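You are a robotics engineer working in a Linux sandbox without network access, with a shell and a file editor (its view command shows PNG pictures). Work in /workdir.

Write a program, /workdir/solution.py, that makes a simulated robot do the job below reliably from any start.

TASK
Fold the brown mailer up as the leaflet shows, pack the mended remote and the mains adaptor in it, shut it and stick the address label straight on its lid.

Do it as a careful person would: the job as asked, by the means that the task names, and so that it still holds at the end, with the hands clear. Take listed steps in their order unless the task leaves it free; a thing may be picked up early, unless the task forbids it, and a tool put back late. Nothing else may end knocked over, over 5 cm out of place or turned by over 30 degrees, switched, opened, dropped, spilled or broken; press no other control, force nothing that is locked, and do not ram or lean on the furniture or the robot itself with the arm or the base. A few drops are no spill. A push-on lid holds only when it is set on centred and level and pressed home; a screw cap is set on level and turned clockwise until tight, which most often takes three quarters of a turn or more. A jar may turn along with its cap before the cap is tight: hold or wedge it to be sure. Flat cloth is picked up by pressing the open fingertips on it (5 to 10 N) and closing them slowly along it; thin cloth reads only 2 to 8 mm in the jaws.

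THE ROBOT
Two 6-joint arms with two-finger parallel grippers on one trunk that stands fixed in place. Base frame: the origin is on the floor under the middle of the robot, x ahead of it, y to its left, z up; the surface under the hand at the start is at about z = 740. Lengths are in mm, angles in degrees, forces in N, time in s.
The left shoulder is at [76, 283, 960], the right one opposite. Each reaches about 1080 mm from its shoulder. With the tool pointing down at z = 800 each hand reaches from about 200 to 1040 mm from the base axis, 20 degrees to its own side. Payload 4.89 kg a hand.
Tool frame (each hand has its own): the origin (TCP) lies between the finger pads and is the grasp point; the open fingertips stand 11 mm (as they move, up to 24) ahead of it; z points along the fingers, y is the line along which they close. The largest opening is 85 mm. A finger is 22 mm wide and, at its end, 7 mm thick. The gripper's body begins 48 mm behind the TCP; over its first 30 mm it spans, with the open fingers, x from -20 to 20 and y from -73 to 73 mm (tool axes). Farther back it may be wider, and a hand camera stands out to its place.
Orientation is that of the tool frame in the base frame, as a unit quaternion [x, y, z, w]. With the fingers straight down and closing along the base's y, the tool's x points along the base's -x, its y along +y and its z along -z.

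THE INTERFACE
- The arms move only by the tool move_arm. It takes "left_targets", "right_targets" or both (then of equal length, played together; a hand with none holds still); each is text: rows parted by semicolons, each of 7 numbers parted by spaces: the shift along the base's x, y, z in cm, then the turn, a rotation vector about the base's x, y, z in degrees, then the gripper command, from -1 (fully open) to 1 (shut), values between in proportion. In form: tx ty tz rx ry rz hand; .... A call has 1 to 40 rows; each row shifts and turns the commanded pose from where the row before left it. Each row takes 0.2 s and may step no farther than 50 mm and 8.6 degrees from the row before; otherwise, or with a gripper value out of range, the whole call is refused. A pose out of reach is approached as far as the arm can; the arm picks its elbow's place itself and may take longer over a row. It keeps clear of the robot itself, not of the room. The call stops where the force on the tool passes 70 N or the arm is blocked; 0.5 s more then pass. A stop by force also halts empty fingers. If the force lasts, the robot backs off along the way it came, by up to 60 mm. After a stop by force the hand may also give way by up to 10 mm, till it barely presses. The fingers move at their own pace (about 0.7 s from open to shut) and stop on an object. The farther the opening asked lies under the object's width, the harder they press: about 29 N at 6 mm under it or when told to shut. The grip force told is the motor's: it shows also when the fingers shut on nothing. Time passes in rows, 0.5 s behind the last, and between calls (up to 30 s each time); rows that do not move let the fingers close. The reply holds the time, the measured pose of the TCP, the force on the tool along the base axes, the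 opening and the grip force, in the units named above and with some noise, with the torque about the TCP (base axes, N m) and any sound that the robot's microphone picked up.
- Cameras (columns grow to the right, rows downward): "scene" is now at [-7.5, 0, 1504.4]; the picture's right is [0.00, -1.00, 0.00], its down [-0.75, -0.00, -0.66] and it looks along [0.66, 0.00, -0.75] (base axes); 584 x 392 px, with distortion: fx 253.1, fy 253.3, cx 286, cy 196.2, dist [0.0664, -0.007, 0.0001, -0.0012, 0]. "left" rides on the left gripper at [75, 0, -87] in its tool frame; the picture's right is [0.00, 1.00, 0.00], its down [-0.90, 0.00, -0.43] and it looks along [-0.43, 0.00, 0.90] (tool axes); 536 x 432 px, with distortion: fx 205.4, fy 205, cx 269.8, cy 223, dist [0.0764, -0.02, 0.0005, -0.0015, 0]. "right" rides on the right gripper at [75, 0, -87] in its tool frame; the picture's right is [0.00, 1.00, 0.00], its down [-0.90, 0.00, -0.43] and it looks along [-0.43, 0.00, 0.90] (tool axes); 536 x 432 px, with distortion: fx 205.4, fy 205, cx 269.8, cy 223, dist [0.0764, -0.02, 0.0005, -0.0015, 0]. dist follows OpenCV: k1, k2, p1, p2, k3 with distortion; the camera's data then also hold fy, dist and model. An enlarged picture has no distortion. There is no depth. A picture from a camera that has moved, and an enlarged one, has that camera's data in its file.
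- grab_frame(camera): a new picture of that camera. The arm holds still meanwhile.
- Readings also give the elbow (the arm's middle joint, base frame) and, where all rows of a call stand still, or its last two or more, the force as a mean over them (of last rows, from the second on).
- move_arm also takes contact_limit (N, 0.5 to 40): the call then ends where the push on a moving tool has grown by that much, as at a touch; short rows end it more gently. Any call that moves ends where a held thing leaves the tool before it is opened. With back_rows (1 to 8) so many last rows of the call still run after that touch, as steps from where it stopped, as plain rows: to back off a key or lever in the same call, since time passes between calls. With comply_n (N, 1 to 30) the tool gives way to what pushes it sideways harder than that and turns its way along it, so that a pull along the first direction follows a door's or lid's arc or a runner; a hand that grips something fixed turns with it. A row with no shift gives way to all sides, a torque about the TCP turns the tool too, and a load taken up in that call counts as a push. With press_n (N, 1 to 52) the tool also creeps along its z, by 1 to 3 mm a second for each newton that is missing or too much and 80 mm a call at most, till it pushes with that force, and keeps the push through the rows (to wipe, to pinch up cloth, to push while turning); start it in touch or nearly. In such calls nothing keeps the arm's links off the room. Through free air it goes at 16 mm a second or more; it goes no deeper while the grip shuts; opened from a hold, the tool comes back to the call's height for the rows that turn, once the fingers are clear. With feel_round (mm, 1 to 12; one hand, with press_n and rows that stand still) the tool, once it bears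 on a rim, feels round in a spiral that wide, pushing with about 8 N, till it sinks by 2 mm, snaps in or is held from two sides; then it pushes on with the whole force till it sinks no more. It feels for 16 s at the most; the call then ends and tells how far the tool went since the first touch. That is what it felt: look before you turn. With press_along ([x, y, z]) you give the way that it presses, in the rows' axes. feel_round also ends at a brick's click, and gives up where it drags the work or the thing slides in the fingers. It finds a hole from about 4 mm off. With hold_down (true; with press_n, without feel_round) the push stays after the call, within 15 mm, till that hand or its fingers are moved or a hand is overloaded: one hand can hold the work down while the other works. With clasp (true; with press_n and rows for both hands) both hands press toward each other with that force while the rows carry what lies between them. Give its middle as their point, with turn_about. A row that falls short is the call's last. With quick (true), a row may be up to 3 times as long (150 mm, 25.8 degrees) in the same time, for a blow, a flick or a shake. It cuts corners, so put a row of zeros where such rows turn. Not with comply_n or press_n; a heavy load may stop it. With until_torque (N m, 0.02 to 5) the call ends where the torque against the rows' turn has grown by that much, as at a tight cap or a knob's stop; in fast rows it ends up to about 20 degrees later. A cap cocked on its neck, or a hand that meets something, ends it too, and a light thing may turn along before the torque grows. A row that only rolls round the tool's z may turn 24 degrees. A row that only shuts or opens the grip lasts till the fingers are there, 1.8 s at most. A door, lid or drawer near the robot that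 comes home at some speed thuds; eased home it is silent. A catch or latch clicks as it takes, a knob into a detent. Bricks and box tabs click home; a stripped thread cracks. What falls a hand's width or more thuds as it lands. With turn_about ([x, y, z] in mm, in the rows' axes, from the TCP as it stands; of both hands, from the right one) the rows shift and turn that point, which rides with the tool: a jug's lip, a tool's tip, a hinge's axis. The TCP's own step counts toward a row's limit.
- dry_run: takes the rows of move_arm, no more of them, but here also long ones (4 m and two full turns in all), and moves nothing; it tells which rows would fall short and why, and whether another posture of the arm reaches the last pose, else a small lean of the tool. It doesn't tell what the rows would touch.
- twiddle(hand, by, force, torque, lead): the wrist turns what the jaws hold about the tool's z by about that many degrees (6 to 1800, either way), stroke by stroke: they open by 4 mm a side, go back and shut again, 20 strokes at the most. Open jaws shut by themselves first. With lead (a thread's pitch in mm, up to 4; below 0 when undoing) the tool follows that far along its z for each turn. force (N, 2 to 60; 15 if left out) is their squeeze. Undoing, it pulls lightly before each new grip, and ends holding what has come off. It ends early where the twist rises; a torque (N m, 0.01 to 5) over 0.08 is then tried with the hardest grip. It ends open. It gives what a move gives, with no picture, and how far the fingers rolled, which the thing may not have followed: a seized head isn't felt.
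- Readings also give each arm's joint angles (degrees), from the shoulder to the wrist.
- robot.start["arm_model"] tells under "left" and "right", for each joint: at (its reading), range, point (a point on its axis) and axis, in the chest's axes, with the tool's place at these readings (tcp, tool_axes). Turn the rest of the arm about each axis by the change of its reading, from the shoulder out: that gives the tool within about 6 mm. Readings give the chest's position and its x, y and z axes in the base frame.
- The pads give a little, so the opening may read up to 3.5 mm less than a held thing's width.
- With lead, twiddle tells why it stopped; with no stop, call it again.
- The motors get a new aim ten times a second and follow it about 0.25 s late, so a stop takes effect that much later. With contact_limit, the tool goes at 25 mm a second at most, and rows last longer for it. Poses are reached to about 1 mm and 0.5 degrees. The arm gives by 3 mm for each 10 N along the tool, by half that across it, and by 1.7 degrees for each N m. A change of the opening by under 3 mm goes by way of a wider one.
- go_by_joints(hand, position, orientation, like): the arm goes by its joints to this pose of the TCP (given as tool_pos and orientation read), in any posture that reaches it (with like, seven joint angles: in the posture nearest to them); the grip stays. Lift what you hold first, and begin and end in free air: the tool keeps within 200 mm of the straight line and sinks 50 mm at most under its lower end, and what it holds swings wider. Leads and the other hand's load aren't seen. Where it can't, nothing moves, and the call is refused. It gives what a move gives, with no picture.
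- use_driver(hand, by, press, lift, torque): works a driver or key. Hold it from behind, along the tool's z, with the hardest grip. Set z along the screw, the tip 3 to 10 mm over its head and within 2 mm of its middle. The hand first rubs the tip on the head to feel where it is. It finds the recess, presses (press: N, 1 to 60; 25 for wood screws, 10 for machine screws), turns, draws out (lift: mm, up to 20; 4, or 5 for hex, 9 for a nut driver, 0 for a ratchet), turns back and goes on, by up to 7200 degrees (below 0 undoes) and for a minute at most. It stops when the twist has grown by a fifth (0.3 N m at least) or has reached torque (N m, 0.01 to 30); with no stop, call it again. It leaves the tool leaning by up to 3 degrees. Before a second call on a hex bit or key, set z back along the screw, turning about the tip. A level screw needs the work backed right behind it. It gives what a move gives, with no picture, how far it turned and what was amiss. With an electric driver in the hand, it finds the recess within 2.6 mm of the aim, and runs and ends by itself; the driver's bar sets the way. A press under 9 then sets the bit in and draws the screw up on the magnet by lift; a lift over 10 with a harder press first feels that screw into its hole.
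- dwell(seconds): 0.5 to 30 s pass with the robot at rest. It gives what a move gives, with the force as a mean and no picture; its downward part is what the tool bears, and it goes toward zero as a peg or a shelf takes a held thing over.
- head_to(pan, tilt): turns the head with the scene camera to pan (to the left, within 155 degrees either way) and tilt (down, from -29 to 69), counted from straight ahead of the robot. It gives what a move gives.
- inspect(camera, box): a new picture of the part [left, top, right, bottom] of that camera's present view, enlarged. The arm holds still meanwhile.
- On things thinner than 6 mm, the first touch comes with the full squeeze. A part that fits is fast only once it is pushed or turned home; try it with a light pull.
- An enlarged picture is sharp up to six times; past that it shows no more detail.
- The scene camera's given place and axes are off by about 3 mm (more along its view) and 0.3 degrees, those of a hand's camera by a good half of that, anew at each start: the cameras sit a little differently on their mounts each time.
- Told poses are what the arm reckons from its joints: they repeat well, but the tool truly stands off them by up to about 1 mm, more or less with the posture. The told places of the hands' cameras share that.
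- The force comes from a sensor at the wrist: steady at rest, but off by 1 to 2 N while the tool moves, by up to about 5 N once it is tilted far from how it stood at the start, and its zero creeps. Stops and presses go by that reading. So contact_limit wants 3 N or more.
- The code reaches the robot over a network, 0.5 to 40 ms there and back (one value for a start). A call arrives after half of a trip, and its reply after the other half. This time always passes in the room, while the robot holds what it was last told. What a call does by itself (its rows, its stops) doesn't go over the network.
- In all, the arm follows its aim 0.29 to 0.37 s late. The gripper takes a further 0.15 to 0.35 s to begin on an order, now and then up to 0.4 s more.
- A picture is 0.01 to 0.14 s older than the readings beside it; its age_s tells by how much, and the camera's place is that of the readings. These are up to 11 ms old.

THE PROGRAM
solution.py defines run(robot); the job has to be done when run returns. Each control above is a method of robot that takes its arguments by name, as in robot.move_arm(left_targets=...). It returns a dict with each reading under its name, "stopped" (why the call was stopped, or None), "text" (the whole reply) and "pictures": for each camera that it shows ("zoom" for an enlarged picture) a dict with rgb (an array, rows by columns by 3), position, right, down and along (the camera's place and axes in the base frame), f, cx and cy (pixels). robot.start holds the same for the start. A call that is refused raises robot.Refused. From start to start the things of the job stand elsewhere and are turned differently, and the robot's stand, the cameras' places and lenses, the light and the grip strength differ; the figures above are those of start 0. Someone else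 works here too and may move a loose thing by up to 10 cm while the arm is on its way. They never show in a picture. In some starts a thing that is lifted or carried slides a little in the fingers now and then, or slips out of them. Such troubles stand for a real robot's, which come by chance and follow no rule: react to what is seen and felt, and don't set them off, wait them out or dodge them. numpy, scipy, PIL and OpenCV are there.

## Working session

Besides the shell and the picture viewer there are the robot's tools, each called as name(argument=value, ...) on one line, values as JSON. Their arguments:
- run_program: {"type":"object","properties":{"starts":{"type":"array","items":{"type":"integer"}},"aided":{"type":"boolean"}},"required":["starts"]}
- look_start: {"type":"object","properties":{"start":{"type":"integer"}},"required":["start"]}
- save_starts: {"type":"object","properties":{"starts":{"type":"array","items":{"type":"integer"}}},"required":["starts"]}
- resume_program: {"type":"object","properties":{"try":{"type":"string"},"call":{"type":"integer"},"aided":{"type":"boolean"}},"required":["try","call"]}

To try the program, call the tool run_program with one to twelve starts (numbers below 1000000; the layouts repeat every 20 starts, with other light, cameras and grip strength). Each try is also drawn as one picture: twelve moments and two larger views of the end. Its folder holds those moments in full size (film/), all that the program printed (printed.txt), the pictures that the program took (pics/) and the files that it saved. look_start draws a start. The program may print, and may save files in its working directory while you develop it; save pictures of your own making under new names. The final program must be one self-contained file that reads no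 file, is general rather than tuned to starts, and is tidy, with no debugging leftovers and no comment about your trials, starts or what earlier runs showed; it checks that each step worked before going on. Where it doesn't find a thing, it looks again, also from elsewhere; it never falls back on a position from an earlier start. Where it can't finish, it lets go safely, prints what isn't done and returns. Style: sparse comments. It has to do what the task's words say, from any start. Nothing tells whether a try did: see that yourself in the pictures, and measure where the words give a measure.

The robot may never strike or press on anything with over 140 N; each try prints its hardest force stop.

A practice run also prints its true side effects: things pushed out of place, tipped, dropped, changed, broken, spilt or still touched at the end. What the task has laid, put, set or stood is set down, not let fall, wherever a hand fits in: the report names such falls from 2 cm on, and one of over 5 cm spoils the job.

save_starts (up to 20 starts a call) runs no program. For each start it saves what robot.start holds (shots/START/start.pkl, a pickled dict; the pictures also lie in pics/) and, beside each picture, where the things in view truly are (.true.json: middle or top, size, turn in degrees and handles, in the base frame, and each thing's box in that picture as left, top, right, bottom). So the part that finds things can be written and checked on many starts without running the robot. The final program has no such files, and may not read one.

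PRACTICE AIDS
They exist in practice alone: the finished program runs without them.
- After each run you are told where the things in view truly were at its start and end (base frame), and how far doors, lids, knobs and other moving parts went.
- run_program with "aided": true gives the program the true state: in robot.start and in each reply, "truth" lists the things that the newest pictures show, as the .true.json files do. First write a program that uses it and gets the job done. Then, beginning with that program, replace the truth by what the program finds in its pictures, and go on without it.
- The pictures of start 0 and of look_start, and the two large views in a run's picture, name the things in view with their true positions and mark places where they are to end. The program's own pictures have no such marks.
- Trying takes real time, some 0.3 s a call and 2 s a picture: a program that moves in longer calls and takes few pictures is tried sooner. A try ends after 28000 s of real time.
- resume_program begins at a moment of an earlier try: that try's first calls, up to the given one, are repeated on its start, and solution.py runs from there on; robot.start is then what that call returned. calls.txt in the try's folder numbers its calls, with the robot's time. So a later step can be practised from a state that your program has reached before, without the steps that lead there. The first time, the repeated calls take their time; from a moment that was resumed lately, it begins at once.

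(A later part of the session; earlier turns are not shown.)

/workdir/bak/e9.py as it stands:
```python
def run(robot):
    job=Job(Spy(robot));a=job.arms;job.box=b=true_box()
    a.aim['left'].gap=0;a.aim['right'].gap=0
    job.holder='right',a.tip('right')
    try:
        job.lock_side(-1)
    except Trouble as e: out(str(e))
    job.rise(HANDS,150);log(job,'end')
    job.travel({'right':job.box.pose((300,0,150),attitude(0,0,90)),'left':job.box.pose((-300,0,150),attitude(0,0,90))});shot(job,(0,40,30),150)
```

```bash
cd /workdir; ls; wc -l dev/*.py; cat dev/mk.sh dev/l.sh
```

```text
bak
dev
geo.py
pics
runs
shots
solution.py
start0
  238 dev/core.py
   58 dev/dbg.py
   21 dev/e1.py
   33 dev/e2.py
   17 dev/e3.py
   22 dev/e4.py
   31 dev/e5.py
   12 dev/e6.py
    9 dev/e7.py
   11 dev/e8.py
   12 dev/e9.py
  274 dev/fold.py
   19 dev/gr.py
   18 dev/lay.py
   79 dev/lib0.py
   15 dev/mont.py
   28 dev/ortho.py
   68 dev/pack.py
  965 total
#!/bin/bash
cd /workdir; cat dev/core.py dev/dbg.py dev/fold.py dev/pack.py dev/$1.py > solution.py; python3 -c "import ast;ast.parse(open('solution.py').read())"
#!/bin/bash
# usage: l.sh [cols scale]
cd /workdir; d=$(ls -d runs/* | tail -1); echo $d; cat $d/log.txt 2>/dev/null | sed 's/  */ /g; s/\[ /[/g; s/ \]/]/g'; 
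if [ -n "$1" ]; then python3 dev/mont.py $1 $2 $(ls $d/pics/*.png | grep -v /000_); fi; date
```

View /workdir/pics/m.jpg

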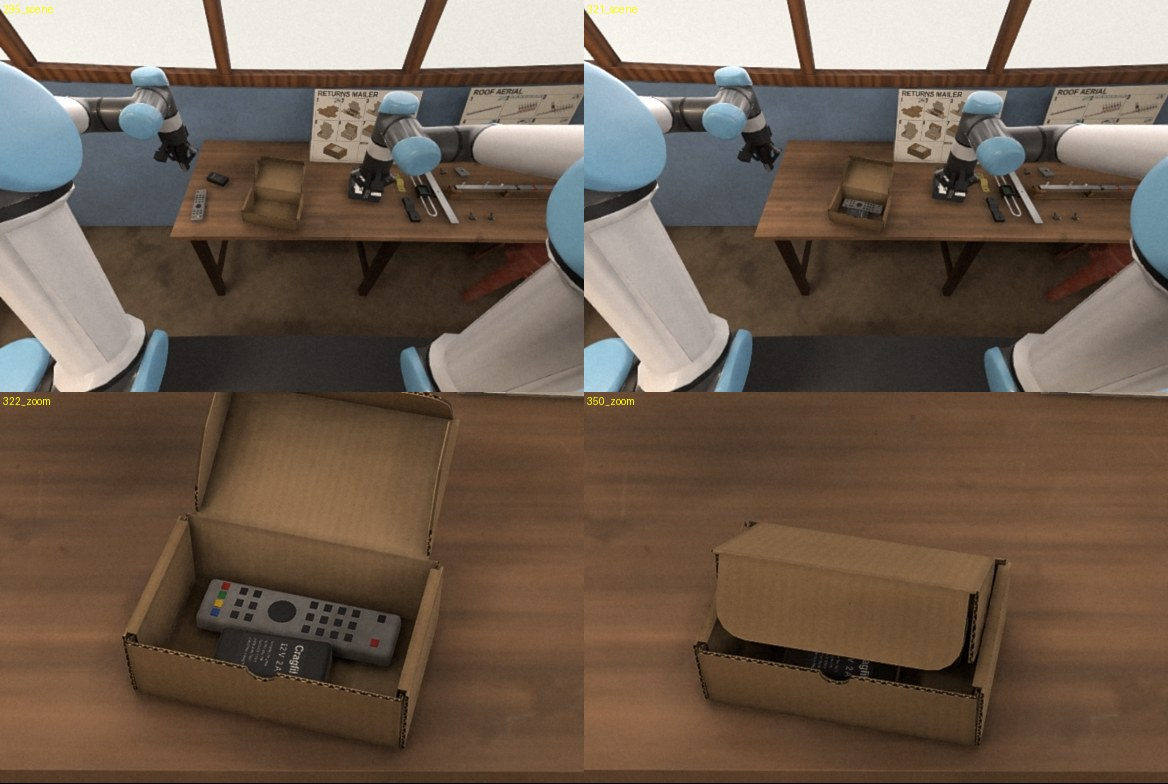

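```bash
cd /workdir; cat dev/core.py dev/dbg.py
```

```text
import math
import re

import cv2
import numpy as np
from scipy.spatial.transform import Rotation

HANDS = ('left', 'right')
HAND = {-1: 'left', 1: 'right'}
UP = np.array([0.0, 0.0, 1.0])
DOWN = np.diag([-1.0, 1.0, -1.0])


class Trouble(Exception):
    pass


def vec(*a):
    return np.array(a, float)


def unit(v):
    return np.asarray(v, float) / np.linalg.norm(v)


def sin(a):
    return np.sin(np.radians(a))


def cos(a):
    return np.cos(np.radians(a))


def wrap(a, period=360.0):
    return (a + period / 2) % period - period / 2


def turn(x=0.0, y=0.0, z=0.0):
    return Rotation.from_rotvec([x, y, z], degrees=True).as_matrix()


def rotvec(R):
    return Rotation.from_matrix(R).as_rotvec(degrees=True)


def attitude(lean_x=0.0, lean_y=0.0, twist=0.0):
    """Tool axes for a hand whose body leans towards +x and +y. At twist 0 its camera is on the -x side."""
    return turn(-lean_y, lean_x) @ turn(z=twist) @ DOWN


def leans(R):
    body = -R[:, 2]
    side = math.hypot(body[0], body[1])
    lean = body[:2] / max(side, 1e-9) * math.degrees(math.atan2(side, body[2]))
    return vec(*lean, rotvec(attitude(*lean).T @ R)[2] * -1)


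def tip_reach(gap):
    """How far the fingertips stand ahead of the TCP."""
    return math.sqrt(57.15 ** 2 - (max(gap, 0.0) / 2 - 5.2) ** 2) - 32.9


class Pose:
    def __init__(self, p, R, gap):
        self.p, self.R, self.gap = np.asarray(p, float), R, gap

    def shifted(self, d):
        return Pose(self.p + d, self.R, self.gap)

    def opened(self, gap):
        return Pose(self.p, self.R, gap)

    def toward(self, other, share):
        a, b = leans(self.R), leans(other.R)
        return Pose(self.p + (other.p - self.p) * share, attitude(*(a + (b - a) * share)),
                    self.gap + (other.gap - self.gap) * share)

    def row(self, to):
        grip = np.clip(1 - to.gap / 42.5, -1, 1)
        return ' '.join('%.4f' % v for v in (*(to.p - self.p) / 10, *rotvec(to.R @ self.R.T), grip))


class Frame:
    """A place on the table with a heading."""

    def __init__(self, x, y, z, yaw):
        self.o, self.yaw = vec(x, y, z), yaw

    @property
    def R(self):
        return turn(z=self.yaw)

    def at(self, p):
        return self.o + np.asarray(p, float) @ self.R.T

    def local(self, p):
        return (np.asarray(p, float) - self.o) @ self.R

    def pose(self, p, R, gap=0.0, x=0.0, y=0.0, z=0.0):
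        """The pose that puts the point (x, y, z), counted from between the fingertips, at p."""
        R = self.R @ R
        return Pose(self.at(p) - R @ vec(x, y, z + tip_reach(gap)), R, gap)


HAND_BALLS = np.array([(0, 45, -60, 24), (0, -45, -60, 24), (0, 0, -70, 30), (0, 0, -112, 40), (0, 0, -150, 42),
                       (0, 0, -195, 44), (0, 0, -242, 48), (0, 0, -268, 44), (82, 0, -98, 25), (50, 0, -105, 22),
                       (-33, 0, -102, 25)], float)


def balls(hand, pose):
    """The hand and its arm as rows of x, y, z, radius; None where the pose is out of reach."""
    side = 1 if hand == 'right' else -1
    base = vec(60, -420 * side, 960)
    wrist = pose.p - 242 * pose.R[:, 2]
    span = np.linalg.norm((wrist - base)[:2])
    if span < 200:
        return None
    heading = math.atan2(*(wrist - base)[1::-1]) - side * math.asin(134 / span)
    ahead = vec(math.cos(heading), math.sin(heading), 0)
    across = side * np.cross(UP, ahead)
    link = side * unit(np.cross(pose.R[:, 2], across))
    knuckle = wrist - 100 * link
    x, z = (knuckle - base) @ ahead, (knuckle - base)[2]
    reach = math.hypot(x, z)
    if not 170 < reach < 808 or pose.R[:, 0] @ link > cos(12):
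        return None
    rise = math.atan2(z, x) + math.acos((425 ** 2 + reach ** 2 - 392 ** 2) / (850 * reach))
    elbow = base + 425 * (ahead * math.cos(rise) + UP * math.sin(rise))
    fingers = [(0, k * (pose.gap / 2 + y), z, r) for k in (-1, 1) for y, z, r in ((3, 9, 14), (12, -20, 20))]
    local = np.vstack([fingers, HAND_BALLS])
    joints = [(*(wrist - k * link), 46) for k in (50, 100, 125)] + [(*(knuckle - k * across), 50) for k in (60, 127)]
    fore = [(*p, 46) for p in np.linspace(knuckle - 127 * across, elbow + 7 * across, 8)]
    upper = [(*p, 62) for p in np.linspace(elbow + 138 * across, base + 138 * across, 6)]
    return np.vstack([np.column_stack([pose.p + local[:, :3] @ pose.R.T, local[:, 3]]), joints, fore, upper])


def spacing(a, b):
    return (np.linalg.norm(a[:, None, :3] - b[None, :, :3], axis=2) - a[:, None, 3] - b[None, :, 3]).min()


class Arms:
    def __init__(self, robot):
        self.robot = robot
        self.reply = robot.start
        self.aim = {h: self.pose(h) for h in HANDS}

    def pose(self, hand):
        R = Rotation.from_quat(self.reply[hand + '_orientation']).as_matrix()
        return Pose(self.reply[hand + '_tool_pos'], R, self.gap(hand))

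    def gap(self, hand):
        return min(85.0, self.reply[hand + '_finger_gap'])

    def tip(self, hand):
        now = self.pose(hand)
        return now.p + now.R[:, 2] * tip_reach(now.gap)

    def force(self, hand):
        return vec(*self.reply[hand + '_wrist_force'])

    def sync(self, hand):
        self.aim[hand] = self.pose(hand).opened(self.aim[hand].gap)

    def _spread(self, paths, step):
        poses = {h: [self.aim[h]] for h in paths}
        for i in range(max(map(len, paths.values()))):
            legs = {h: (poses[h][-1], p[min(i, len(p) - 1)]) for h, p in paths.items()}
            n = math.ceil(max(max(np.linalg.norm(b.p - a.p) / step, 1,
                                  np.abs(leans(b.R) - leans(a.R)) @ (.75, .75, 1) / min(7.5, 2 + step / 2))
                              for a, b in legs.values()) - 1e-6)
            for h, (a, b) in legs.items():
                poses[h] += [a.toward(b, k / n) for k in range(1, n + 1)]
        return poses

    def clearance(self, paths):
        """The least room between the arms along the paths; far below zero if a pose is out of reach."""
        poses = self._spread(paths, 25.0)
        least = np.inf
        for i in range(1, max(map(len, poses.values()))):
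            pair = [balls(h, poses[h][i] if h in poses else self.aim[h]) for h in HANDS]
            if pair[0] is None or pair[1] is None:
                return -999.0
            least = min(least, spacing(*pair))
        return least

    def _play(self, paths, step, options):
        poses = self._spread(paths, step)
        for k in range(0, max(map(len, poses.values())) - 1, 40):
            targets = {h + '_targets': ';'.join(map(Pose.row, p[k:k + 40], p[k + 1:])) for h, p in poses.items()}
            self.reply = self.robot.move_arm(**targets, **options)
            stopped = self.reply['stopped']
            if stopped:
                row = re.search(r'row (\d+)', stopped)
                done = k + (int(row.group(1)) if row else 1)
                for h, p in poses.items():
                    self.aim[h] = self.pose(h).opened(p[done].gap)
                return stopped, {h: p[done:] for h, p in poses.items()}
        self.aim.update({h: p[-1] for h, p in poses.items()})
        return None, None

    def move(self, paths, step=40.0, carrying=False, **options):
        """Plays lists of poses, one list a hand, in step with each other. Returns why it stopped, if it did."""
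        paths = {h: p if isinstance(p, list) else [p] for h, p in paths.items()}
        for _ in range(4):
            stopped, paths = self._play(paths, step, options)
            if carrying or not stopped or 'left the tool' not in stopped:
                break
        if stopped and 'passed its limit' in stopped:
            raise Trouble('a hand ran into something')
        return stopped

    def settle(self, hand, goal, step=40.0):
        """Goes to a pose in free air and takes out what error is left."""
        stopped = self.move({hand: goal}, step)
        last = goal[-1] if isinstance(goal, list) else goal
        if not stopped and np.linalg.norm(self.pose(hand).p - last.p) > 0.9:
            self.sync(hand)
            self.move({hand: last})
        return stopped

    def touch(self, hand, goal, limit=4.0):
        return self.move({hand: goal}, 2.0, contact_limit=limit) is not None

    def push(self, hand, along, newtons, path=None, step=5.0, **options):
        """Keeps a force along a direction, at rest or through a path."""
        stopped = self.move({hand: path or [self.aim[hand]] * 7}, step, press_n=newtons,
                            press_along=[float(v) for v in along], **options)
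        now = self.pose(hand)
        give = 0.15 * (along + now.R[:, 2] * (now.R[:, 2] @ along))
        self.aim[hand] = Pose(now.p + give * newtons, self.aim[hand].R, self.aim[hand].gap)
        return stopped

    def grip(self, hand, gap):
        self.aim[hand] = self.aim[hand].opened(gap)
        self.move({hand: [self.aim[hand]] * 2})

    def wait(self, seconds):
        self.reply = self.robot.dwell(seconds=seconds)

np.set_printoptions(precision=1,suppress=True,linewidth=200)
SHORT={'right':'R','left':'L','front':'f','back':'b','ear':'E','wall':'W','inner':'i','outer':'o','top':'t','lid':'Lid','wing':'w','tuck':'T','flap':''}
TRUTH={};ANG={}
def out(s): open('log.txt','a').write(s+'\n')
class Spy:
    def __init__(s,r):
        s.r=r;s.start=r.start;s.Refused=r.Refused;s.n=0;s.see(r.start)
    def see(s,r):
        for t in r.get('truth') or []:
            TRUTH[t['name']]=t
            if 'now' in t and t['name'].startswith('brown'): ANG[''.join(SHORT[w] for w in t['name'].split()[2:])]=(t['now'],s.n)
    def __getattr__(s,k):
        f=getattr(s.r,k)
        def g(**kw):
            r=f(**kw);s.n+=1;s.see(r)
            if r.get('stopped') and 'contact_limit' not in kw: out('  !STOP #%d '%s.n+r['stopped'][:150])
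            for q in r:
                if q not in s.start and q not in('taken','truth') and 'joints allow' not in q and 'tool_pos' not in q and 'time_s' in r and not q.startswith('stop') and not q.startswith(('left_','right_','chest','head','time')): out('  !#%d %s: %s'%(s.n,q[:60],str(r[q])[:150]))
            return r
        return g
def true_box():
    m=TRUTH['brown mailer'];return Frame(*m['centre'][:2],740.,m['yaw'])
SEEN={}
def log(job,tag,hands=HANDS):
    a=job.arms;b=job.box;m=TRUTH.get('brown mailer')
    o='%s #%d t%.0f'%(tag,a.robot.n,a.reply['time_s'])
    for h in hands: o+=' %s%s F%s'%(h[0],b.local(a.tip(h)),np.round(a.force(h)@b.R).astype(int))+(' g%.1f'%a.gap(h) if a.gap(h)>.5 else '')
    bl=[balls(h,a.pose(h)) for h in HANDS]
    if bl[0] is None or bl[1] is None: o+=' REACH?'
    elif spacing(*bl)<20: o+=' near%.0f'%spacing(*bl)
    if m:
        o+=' box%s%+.0f/%d '%(b.local(m['centre'])[:2],wrap(m['yaw']-b.yaw),m['tilt'])
        for k,(v,n) in sorted(ANG.items()):
            if abs(v-SEEN.get(k,0))>1.4: o+=' %s=%.0f'%(k,v);SEEN[k]=v
    out(o)
def dproj(c,P):
    d=np.asarray(P,float)-np.array(c['position']); z=d@np.array(c['along']); x=d@np.array(c['right'])/z; y=d@np.array(c['down'])/z
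    return np.stack([c['f']*x+c['cx'], c.get('fy',c['f'])*y+c['cy']],-1)
def shot(job,p=(0,0,30),rad=170):
    if not hasattr(job,'dcam'): job.dcam=job.arms.robot.start.get('pictures',{}).get('scene') or job.arms.robot.grab_frame(camera='scene')['pictures']['scene']
    c=job.dcam;P=job.box.at(p);q=dproj(c,P);k=c['f']*rad/np.linalg.norm(P-c['position'])
    job.arms.robot.inspect(camera='scene',box=[int(q[0]-k*1.49),int(q[1]-k),int(q[0]+k*1.49),int(q[1]+k)])
def cam(job,h): job.arms.robot.grab_frame(camera=h)
def snd(a):
    for l in a.reply['text'].split('\n'):
        if 'click' in l or 'sound' in l or 'heard' in l: out('   SOUND '+l[:200])
def tab(job,s='R'):
    o,t,i=[ANG[s+k][0] for k in('oW','Wt','iW')]
    p=vec(100.9,1.5)+64.9*vec(cos(o),sin(o))+6.8*vec(cos(o+t),sin(o+t))+63.8*vec(cos(o+t+i),sin(o+t+i))
    out('     o%.1f t%.1f i%.1f bead %s'%(o,t,i,p));snd(job.arms)
def zoomcam(job,h,p,rad):
    c=job.arms.robot.grab_frame(camera=h)['pictures'][h];P=job.box.at(p);q=dproj(c,P);k=c['f']*rad/((P-c['position'])@np.array(c['along']))
    job.arms.robot.inspect(camera=h,box=[int(q[0]-k*1.24),int(q[1]-k),int(q[0]+k*1.24),int(q[1]+k)])
def thing(n):
    t=TRUTH[n];return Frame(*t['centre'][:2],740.,t['yaw'])
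def items(job):
    out('    '+' '.join('%s %s yaw%.0f tilt%s'%(n[-7:],job.box.local(TRUTH[n]['centre']),wrap(TRUTH[n]['yaw']-job.box.yaw,180),TRUTH[n]['tilt']) for n in('mended remote','mains adaptor','address label') if n in TRUTH))
```

```bash
cd /workdir; cat dev/fold.py dev/pack.py dev/e9.py
```

```text
SAFE = 170.0
GIVE = 0.25
CAMERA = {-1: 0.0, 0: 90.0, 1: 180.0}


class Job:
    def __init__(self, robot):
        self.arms = Arms(robot)
        self.box = None
        self.holder = None

    def rise(self, hands, height=SAFE):
        if self.holder and self.holder[0] in hands:
            self.let_up()
        paths = {h: self.over(self.arms.aim[h], height) for h in hands}
        paths = {h: p for h, p in paths.items() if p.p[2] > self.arms.aim[h].p[2] + 1}
        if paths:
            self.arms.move(paths)
        for h in paths:
            self.arms.sync(h)

    def over(self, pose, height=SAFE):
        tip = pose.p[2] + pose.R[2, 2] * tip_reach(pose.gap)
        return pose.shifted(UP * max(0.0, self.box.o[2] + height - tip))

    def travel(self, goals, height=SAFE):
        """Brings the hands over their goals, by way of a safe height."""
        self.rise(goals, height)
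        arms = self.arms
        goals = {h: self.over(g, height) for h, g in goals.items()}
        routes = []
        for wide in (0, 70, 140, 210):
            aside = {h: vec(0, wide if h == 'left' else -wide, 0) for h in goals}
            routes.append({h: [arms.aim[h].shifted(aside[h]), g.shifted(aside[h]), g] if wide else [g] for h, g in goals.items()})
        enough = min(25.0, arms.clearance({h: [arms.aim[h]] for h in goals}) - 1, spacing(*(balls(h, goals.get(h, arms.aim[h])) for h in HANDS)) - 1)
        route = next((r for r in routes if arms.clearance(r) >= enough), None)
        out('   travel %s enough %.0f' % (routes.index(route) if route else None, enough))
        if route is None:
            raise Trouble('no way for the hands past each other')
        arms.move(route)

    def hold(self, hand, pose, newtons=34.0, brace=(0, 0)):
        """Pins the card to the table with a fingertip, braced against the push to come."""
        arms = self.arms
        arms.settle(hand, pose.shifted(UP * 8))
        zero = arms.force(hand)
        arms.move({hand: pose.shifted(-UP * 1.5)}, 5)
        self.holder = hand, arms.tip(hand)
        self.bear(hand, UP * newtons - self.box.R @ vec(*brace, 0), (0.7, 1), zero)
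        arms.push(hand, -UP, newtons, [arms.aim[hand]] * 3, hold_down=True)
        self.follow()
        log(self, 'hold', [hand])

    def bear(self, hand, force, shares, zero=None):
        """Leans on what the hand touches till it is pushed back with this force."""
        arms = self.arms
        zero = arms.force(hand) if zero is None else zero
        for share in shares:
            miss = force * share - (arms.force(hand) - zero)
            arms.move({hand: arms.aim[hand].shifted(-miss * GIVE * (1, 1, 1.3))}, 3)

    def let_up(self):
        hand = self.holder[0]
        self.arms.move({hand: self.arms.aim[hand].shifted(UP * 22)}, 6)
        self.arms.sync(hand)
        self.holder = None

    def follow(self):
        """The card moves with the finger that holds it down."""
        hand, was = self.holder
        now = self.arms.tip(hand)
        self.box.o[:2] += (now - was)[:2]
        self.holder = hand, now

    def lift_edge(self, hand, R, hinge, outward, length, thrust):
        """Breaks a crease by pushing on the panel's edge and raising it by friction."""
        arms, box = self.arms, self.box
        hinge, outward = vec(*hinge, 1.5), vec(*outward, 0)
        inward = -box.R @ outward
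        corner = dict(x=-11.0 * np.sign(R[:, 0] @ outward), y=-4.3 * np.sign(round(R[2, 1], 2)))

        def at(radius, angle, off=0.0):
            p = hinge + outward * (radius * cos(angle) + off * sin(angle)) + UP * (radius * sin(angle) - off * cos(angle))
            return box.pose(p, R, 0.0, **corner)

        arms.settle(hand, at(length + 8, 0, -6))
        if arms.touch(hand, at(length + 8, 0, 7)):
            hinge[2] += arms.pose(hand).p[2] - at(length, 0, 1.5).p[2]
        log(self, 'table', [hand])
        radius, sink = length - thrust * GIVE * 0.6, 2.5
        arms.move({hand: at(length + 7, 0, 0.5)})
        zero = arms.force(hand)
        for _ in range(6):
            arms.move({hand: at(radius, 0, sink)}, 3)
            log(self, 'edge', [hand])
            force = (zero - arms.force(hand)) @ inward
            high = arms.pose(hand).p[2] - at(length, 0, 1.5).p[2]
            if high > 0.7:
                sink += high
                arms.move({hand: [at(radius + force / 3 + 1, 0, sink - high)] * 2})
            elif force > thrust - 2:
                break
            radius -= max(0.0, thrust - force) * GIVE * 1.1
        self.follow()
        shift = (arms.pose(hand).p - at(length, 0).p) @ box.R @ outward
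        radius = length + (arms.aim[hand].p - arms.pose(hand).p) @ box.R @ outward
        box.o -= inward * shift
        arms.move({hand: [at(radius, a, sink) for a in range(3, 43, 3)]})
        log(self, 'up')
        if (zero - arms.force(hand)) @ inward < thrust / 4:
            raise Trouble('lost the edge')
        arms.move({hand: [at(length + 2, 42), at(length + 6, 20, 3), at(length + 6, 0, -3)]}, 10)
        self.follow()

    def beneath(self, R, hinge, outward, length, angle):
        """The pose in which the side of the finger bears a raised panel's edge."""
        hinge, outward = vec(*hinge, 1.5), vec(*outward, 0)
        slope = R[:, 2] @ outward / R[2, 2]
        edge = hinge + (outward * cos(angle) + UP * sin(angle)) * length + outward * 1.5 * sin(angle)
        depth = min(edge[2] - 5 - 22 * abs(slope), np.interp(angle, (20, 70), (20, 12)))
        return self.box.pose(edge - (UP + outward * slope) * depth, R, 0.0, x=-11.0 * np.sign(R[:, 0] @ outward))

    def fold_over(self, hand, R, hinge, outward, length, to):
        """Pushes a raised panel over and keeps it there till the crease has set."""
        arms, box = self.arms, self.box
        under = lambda angle: self.beneath(R, hinge, outward, length, angle)
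        root, out = vec(*hinge, 1.5), vec(*outward, 0)

        def upon(angle):
            normal = out * sin(angle) - UP * cos(angle)
            stand = 1.5 + 11 * abs(normal @ R[:, 0]) + 4.3 * abs(normal @ R[:, 1])
            return box.pose(root + (out * cos(angle) + UP * sin(angle)) * (length - 19) + normal * stand, R)

        arms.settle(hand, under(15).shifted(box.R @ out * 8), 15)
        sweep = [under(a) for a in range(15, 76, 6)] + [upon(a) for a in np.linspace(90, to, 8)]
        arms.move({hand: sweep}, 10)
        log(self, 'over', [hand])
        arms.wait(6)
        arms.move({hand: sweep[:9:-1] + [under(0.6 * to - 15)]}, 15)
        self.follow()
        log(self, 'free', [hand])

    def crease_wing(self, side):
        box, work, keep = self.box, HAND[side], HAND[-side]
        R = attitude(-2 * side, 0, CAMERA[side])
        pin = box.pose((-25 * side, 192, 3), attitude(-20 * side, 0, CAMERA[-side]), x=11)
        self.travel({work: box.pose((164 * side, 192, 0), R), keep: pin}, 90)
        self.hold(keep, pin, 26, (4 * side, 0))
        self.lift_edge(work, R, (89.3 * side, 192), (side, 0), 55.7, 11)
        self.fold_over(work, attitude(8 * side, 0, CAMERA[side]), (89.3 * side, 192), (side, 0), 55.7, 160)

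    def crease_flap(self):
        box = self.box
        R = attitude(-22, -2, CAMERA[0])
        pin = box.pose((0, 145, 3), attitude(22, 0, CAMERA[0]))
        self.travel({'left': box.pose((0, 315, 0), R), 'right': pin}, 90)
        self.hold('right', pin, 34, (0, 8))
        self.lift_edge('left', R, (0, 238.5), (0, 1), 58, 16)
        self.fold_over('left', R, (0, 238.5), (0, 1), 58, 170)

    def raise_back(self):
        arms, box = self.arms, self.box

        def on_wing(wall, lid, gap=0.0):
            joint = vec(89.3, 59 + 65 * cos(wall), 1.5 + 65 * sin(wall))
            return box.pose(joint + turn(x=lid) @ vec(0, 62, 4 + tip_reach(0) - tip_reach(gap)), attitude(0, -lid, CAMERA[0]), gap)

        pin = box.pose((-25, -25, 3), attitude(-15, -25, CAMERA[0]), x=11)
        self.travel({'left': pin, 'right': on_wing(0, 0, 40)}, 90)
        self.hold('left', pin)
        arms.settle('right', on_wing(0, 0, 40), 20)
        arms.grip('right', 0)
        log(self, 'pinch')
        path = lambda a, b, n: [on_wing(*x) for x in np.linspace(a, b, n + 1)[1:]]
        last = 0, 0
        for goal in ((0, 50), (0, 2), (55, 55), (40, 20), (45, 0), (60, 0), (90, 15), (120, 30), (140, 40), (155, 47)):
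            arms.move({'right': path(last, goal, 6)}, 10)
            log(self, 'back%s' % (goal,), ['right']); out('   M %s' % (vec(*arms.reply['right_ft_torque']) @ box.R * 10))
            last = goal
        arms.wait(7)
        arms.move({'right': path(last, (90, 25), 10)}, 10)
        log(self, 'rest')
        arms.grip('right', 40)
        arms.move({'right': arms.aim['right'].shifted(-arms.aim['right'].R[:, 2] * 60)})
        self.follow()
        log(self, 'free')

    def raise_front(self):
        box = self.box
        R = attitude(-15, 2, CAMERA[0])
        pin = box.pose((48, 20, 3), attitude(22, 0, CAMERA[1]), x=11)
        self.travel({'left': box.pose((22, -143, 0), R), 'right': pin})
        self.hold('right', pin, 38, (0, -9))
        self.lift_edge('left', R, (22, -59), (0, -1), 65, 15)
        self.fold_over('left', attitude(-20, -12, CAMERA[0]), (-35, -59), (0, -1), 65, 149)

    def pin_base(self, side):
        return self.box.pose((-40 * side, 0, 3), attitude(-22 * side, 0, CAMERA[-side]), x=11)

    def fold_ear(self, side, end):
        arms, box, hand = self.arms, self.box, HAND[side]
        up, inner = vec(0, end * cos(85), sin(85)), vec(0, -end * sin(85), cos(85))

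        def on_ear(angle, gap=0.0, height=34.0):
            along = vec(side * cos(angle), 0, 0) + inner * sin(angle)
            twist = 90 + side * end * (90 - angle)
            p = vec(97.4 * side, 59 * end, 1.5) + along * 45 + up * (height + tip_reach(0) - tip_reach(gap))
            return box.pose(p, attitude(0, 5 * end, twist), gap)

        self.travel({hand: on_ear(-8, 55)}, 85 if end < 0 else 110)
        arms.settle(hand, on_ear(-8, 55), 20)
        arms.grip(hand, 0)
        log(self, 'ear', [hand])
        for a, b in ((-8, 50), (50, 100), (100, 130), (130, 150)):
            arms.move({hand: [on_ear(x) for x in np.linspace(a, b, 8)]}, 12)
            log(self, 'ear%d' % b, [hand])
        arms.wait(6)
        arms.move({hand: [on_ear(a) for a in np.linspace(150, 88, 9)]})
        arms.grip(hand, 24)
        arms.move({hand: on_ear(88, 24, 85)})
        self.follow()
        log(self, 'free', [hand])

    def raise_side(self, side):
        arms, box, hand = self.arms, self.box, HAND[side]
        R, panel = attitude(-2 * side, 0, CAMERA[side]), ((169 * side, 0), (side, 0), 66)
        self.travel({hand: box.pose((254 * side, 0, 0), R)}, 85)
        self.lift_edge(hand, R, *panel, 9)

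        def behind(u, w):
            return box.pose((u * side, 0, w), attitude(20 * side, 0, CAMERA[side]), x=-11)

        sweep = [self.beneath(attitude(4 * side, 0, CAMERA[side]), *panel, a) for a in range(12, 55, 6)]
        arms.settle(hand, sweep[0].shifted(box.R @ vec(8 * side, 0, 0)), 15)
        arc = [behind(*p) for p in ((195, 52), (186, 64), (176, 82), (150, 97), (115, 106), (82, 105), (66, 92), (62, 78))]
        arms.move({hand: sweep + arc}, 10)
        log(self, 'side', [hand])
        arms.move({hand: [behind(75, 105), behind(120, 110), behind(205, 90)]}, 20)
        self.follow()
        log(self, 'free', [hand])

    def lock_side(self, side):
        arms, box, hand = self.arms, self.box, HAND[side]

        def astride(u, w, gap, out, ahead=0.0):
            return box.pose((u * side, ahead * 0.57, w), attitude(out * side, -ahead, CAMERA[0]), gap, y=-side * gap / 2)

        arms.settle(hand, astride(200, 58, 52, 45))
        way = ((140, 58, 52, 45), (113, 52, 52, 42), (103.5, 56, 50, 20), (103, 56, 46, 0), (103, 46, 42, 0), (103, 40, 34, 0, 15),
               (103, 36, 27, 0, 30), (103, 32, 21, 0, 42), (103, 27, 17, 0, 42))
        arms.move({hand: [astride(*p) for p in way]}, 8)
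        log(self, 'astride', [hand]);tab(self, 'R' if side > 0 else 'L')
        zero, start, top = arms.force(hand), arms.aim[hand], box.at((96 * side, 0, 69))

        def rolled(angle, depth):
            Q = turn(*box.R @ vec(0, -angle * side, 0))
            return Pose(top + Q @ (start.p - top) - box.R @ vec(min(angle, 6) / 3 * side, 0, depth), Q @ start.R, start.gap)

        depth, clicked = 5.0, False
        for angle, newtons in [(0, 20), (3, 32), (6, 40), (6, 40)] + [(a, 40) for a in range(8, 25, 2)]:
            arms.move({hand: [rolled(angle, depth)] * 4})
            log(self, 'roll%d' % angle, [hand]);tab(self, 'R' if side > 0 else 'L')
            depth += (newtons - (arms.force(hand) - zero)[2]) * GIVE
            clicked = 'click' in arms.reply.get('heard', '')
            if clicked:
                break
        arms.move({hand: [rolled(angle - 2, depth)] * 6 + [rolled(4, depth)]})
        arms.wait(6)
        log(self, 'set', [hand]);tab(self, 'R' if side > 0 else 'L')
        arms.move({hand: [astride(103, 30, 17, 0, 42), astride(107, 45, 22, 0, 42), astride(107, 85, 22, 0, 30)]}, 12)
        self.follow()
        log(self, 'free', [hand]);tab(self, 'R' if side > 0 else 'L')

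    def pick(self, hand, thing, width, height):
        arms = self.arms
        twist = wrap(thing.yaw + 90, 180) - thing.yaw
        grasp = thing.pose((0, 0, height), attitude(0, 0, twist), width)
        self.travel({hand: grasp.opened(74)}, 110)
        arms.settle(hand, grasp.opened(74), 25)
        arms.grip(hand, 0)
        log(self, 'grasp', [hand])
        arms.aim[hand].gap = 0
        arms.move({hand: arms.aim[hand].shifted(UP * 100)}, 20, carrying=True)

    def put_in(self, hand, width, height, v, lean, floor):
        arms, box = self.arms, self.box
        R = attitude(0, -lean, CAMERA[-1 if hand == 'left' else 1])
        place = box.pose((0, v, floor + width / 2 * sin(lean)), R, width, z=height)
        self.travel({hand: place.opened(0)}, 110)
        arms.move({hand: place.opened(0).shifted(UP * 6)}, 15, carrying=True)
        arms.touch(hand, place.opened(0).shifted(-UP * 1))
        log(self, 'down', [hand])
        arms.grip(hand, width + 9)
        log(self, 'open', [hand])
        arms.move({hand: arms.aim[hand].shifted(-arms.aim[hand].R[:, 2] * 85)}, 12)
        log(self, 'out', [hand])

    def raise_lid(self):
        arms, box = self.arms, self.box
        hinge = vec(89.3, 64.7, 66.3)

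        def on_wing(lid, gap=0.0):
            return box.pose(hinge + turn(x=lid) @ vec(0, 68, 20), attitude(0, 45 - lid, CAMERA[0]), gap)

        self.travel({'right': on_wing(25, 40)}, 190)
        arms.settle('right', on_wing(25, 40), 20)
        arms.grip('right', 0)
        log(self, 'pinch', ['right'])
        for a, b in ((25, 60), (60, 90), (90, 105)):
            arms.move({'right': [on_wing(x) for x in np.linspace(a, b, 6)]}, 10)
            log(self, 'lid%d' % b, ['right'])
        arms.wait(3)
        arms.move({'right': on_wing(95)})
        arms.grip('right', 30)
        arms.move({'right': arms.aim['right'].shifted(-arms.aim['right'].R[:, 2] * 60)})
        log(self, 'free', ['right'])

    def shut_lid(self):
        arms, box = self.arms, self.box
        R = attitude(0, 0, CAMERA[0])

        def upon(angle):
            normal = vec(0, sin(angle), -cos(angle))
            stand = 1.5 + 11 * abs(normal @ R[:, 0])
            return box.pose(vec(0, 64.7, 66.3) + vec(0, cos(angle), sin(angle)) * 95 + normal * stand, R)

        R = attitude(0, 0, CAMERA[1])
        def upon(angle):
            normal = vec(0, sin(angle), -cos(angle))
            stand = 1.5 + 6 * abs(normal @ R[:, 1])
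            return box.pose(vec(0, 64.7, 66.3) + vec(0, cos(angle), sin(angle)) * 95 + normal * stand, R)
        self.travel({'right': upon(60)}, 230)
        arms.move({'right': upon(60)})
        for a, b in ((60, 100), (100, 130), (130, 145), (145, 155), (155, 165), (165, 175), (175, 180), (180, 183)):
            arms.move({'right': [upon(x) for x in np.linspace(a, b, 6)]}, 10)
            log(self, 'lid%d' % b, ['right'])
        arms.wait(7)
        log(self, 'wait', ['right'])
        arms.move({'right': arms.aim['right'].shifted(UP * 100)}, 10)
        log(self, 'free', ['right'])
def run(robot):
    job=Job(Spy(robot));a=job.arms
    shot0=a.robot.grab_frame(camera='scene');job.box=b=true_box()
    a.aim['left'].gap=0;a.aim['right'].gap=0
    try:
        job.pick('left',thing('mended remote'),42,5);job.put_in('left',42,5,27,17,3);items(job)
        job.pick('left',thing('mains adaptor'),44,12);job.put_in('left',44,12,-19,-4,9);items(job)
        job.travel({'left':job.box.pose((-300,0,150),attitude(0,0,90))});shot(job,(0,40,30),150)
        job.raise_lid();job.shut_lid()
    except Trouble as e: out(str(e))
    job.rise(HANDS,150);log(job,'end')
    job.travel({'right':job.box.pose((300,0,150),attitude(0,0,90))});shot(job,(0,40,30),150);log(job,'end');items(job)
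```

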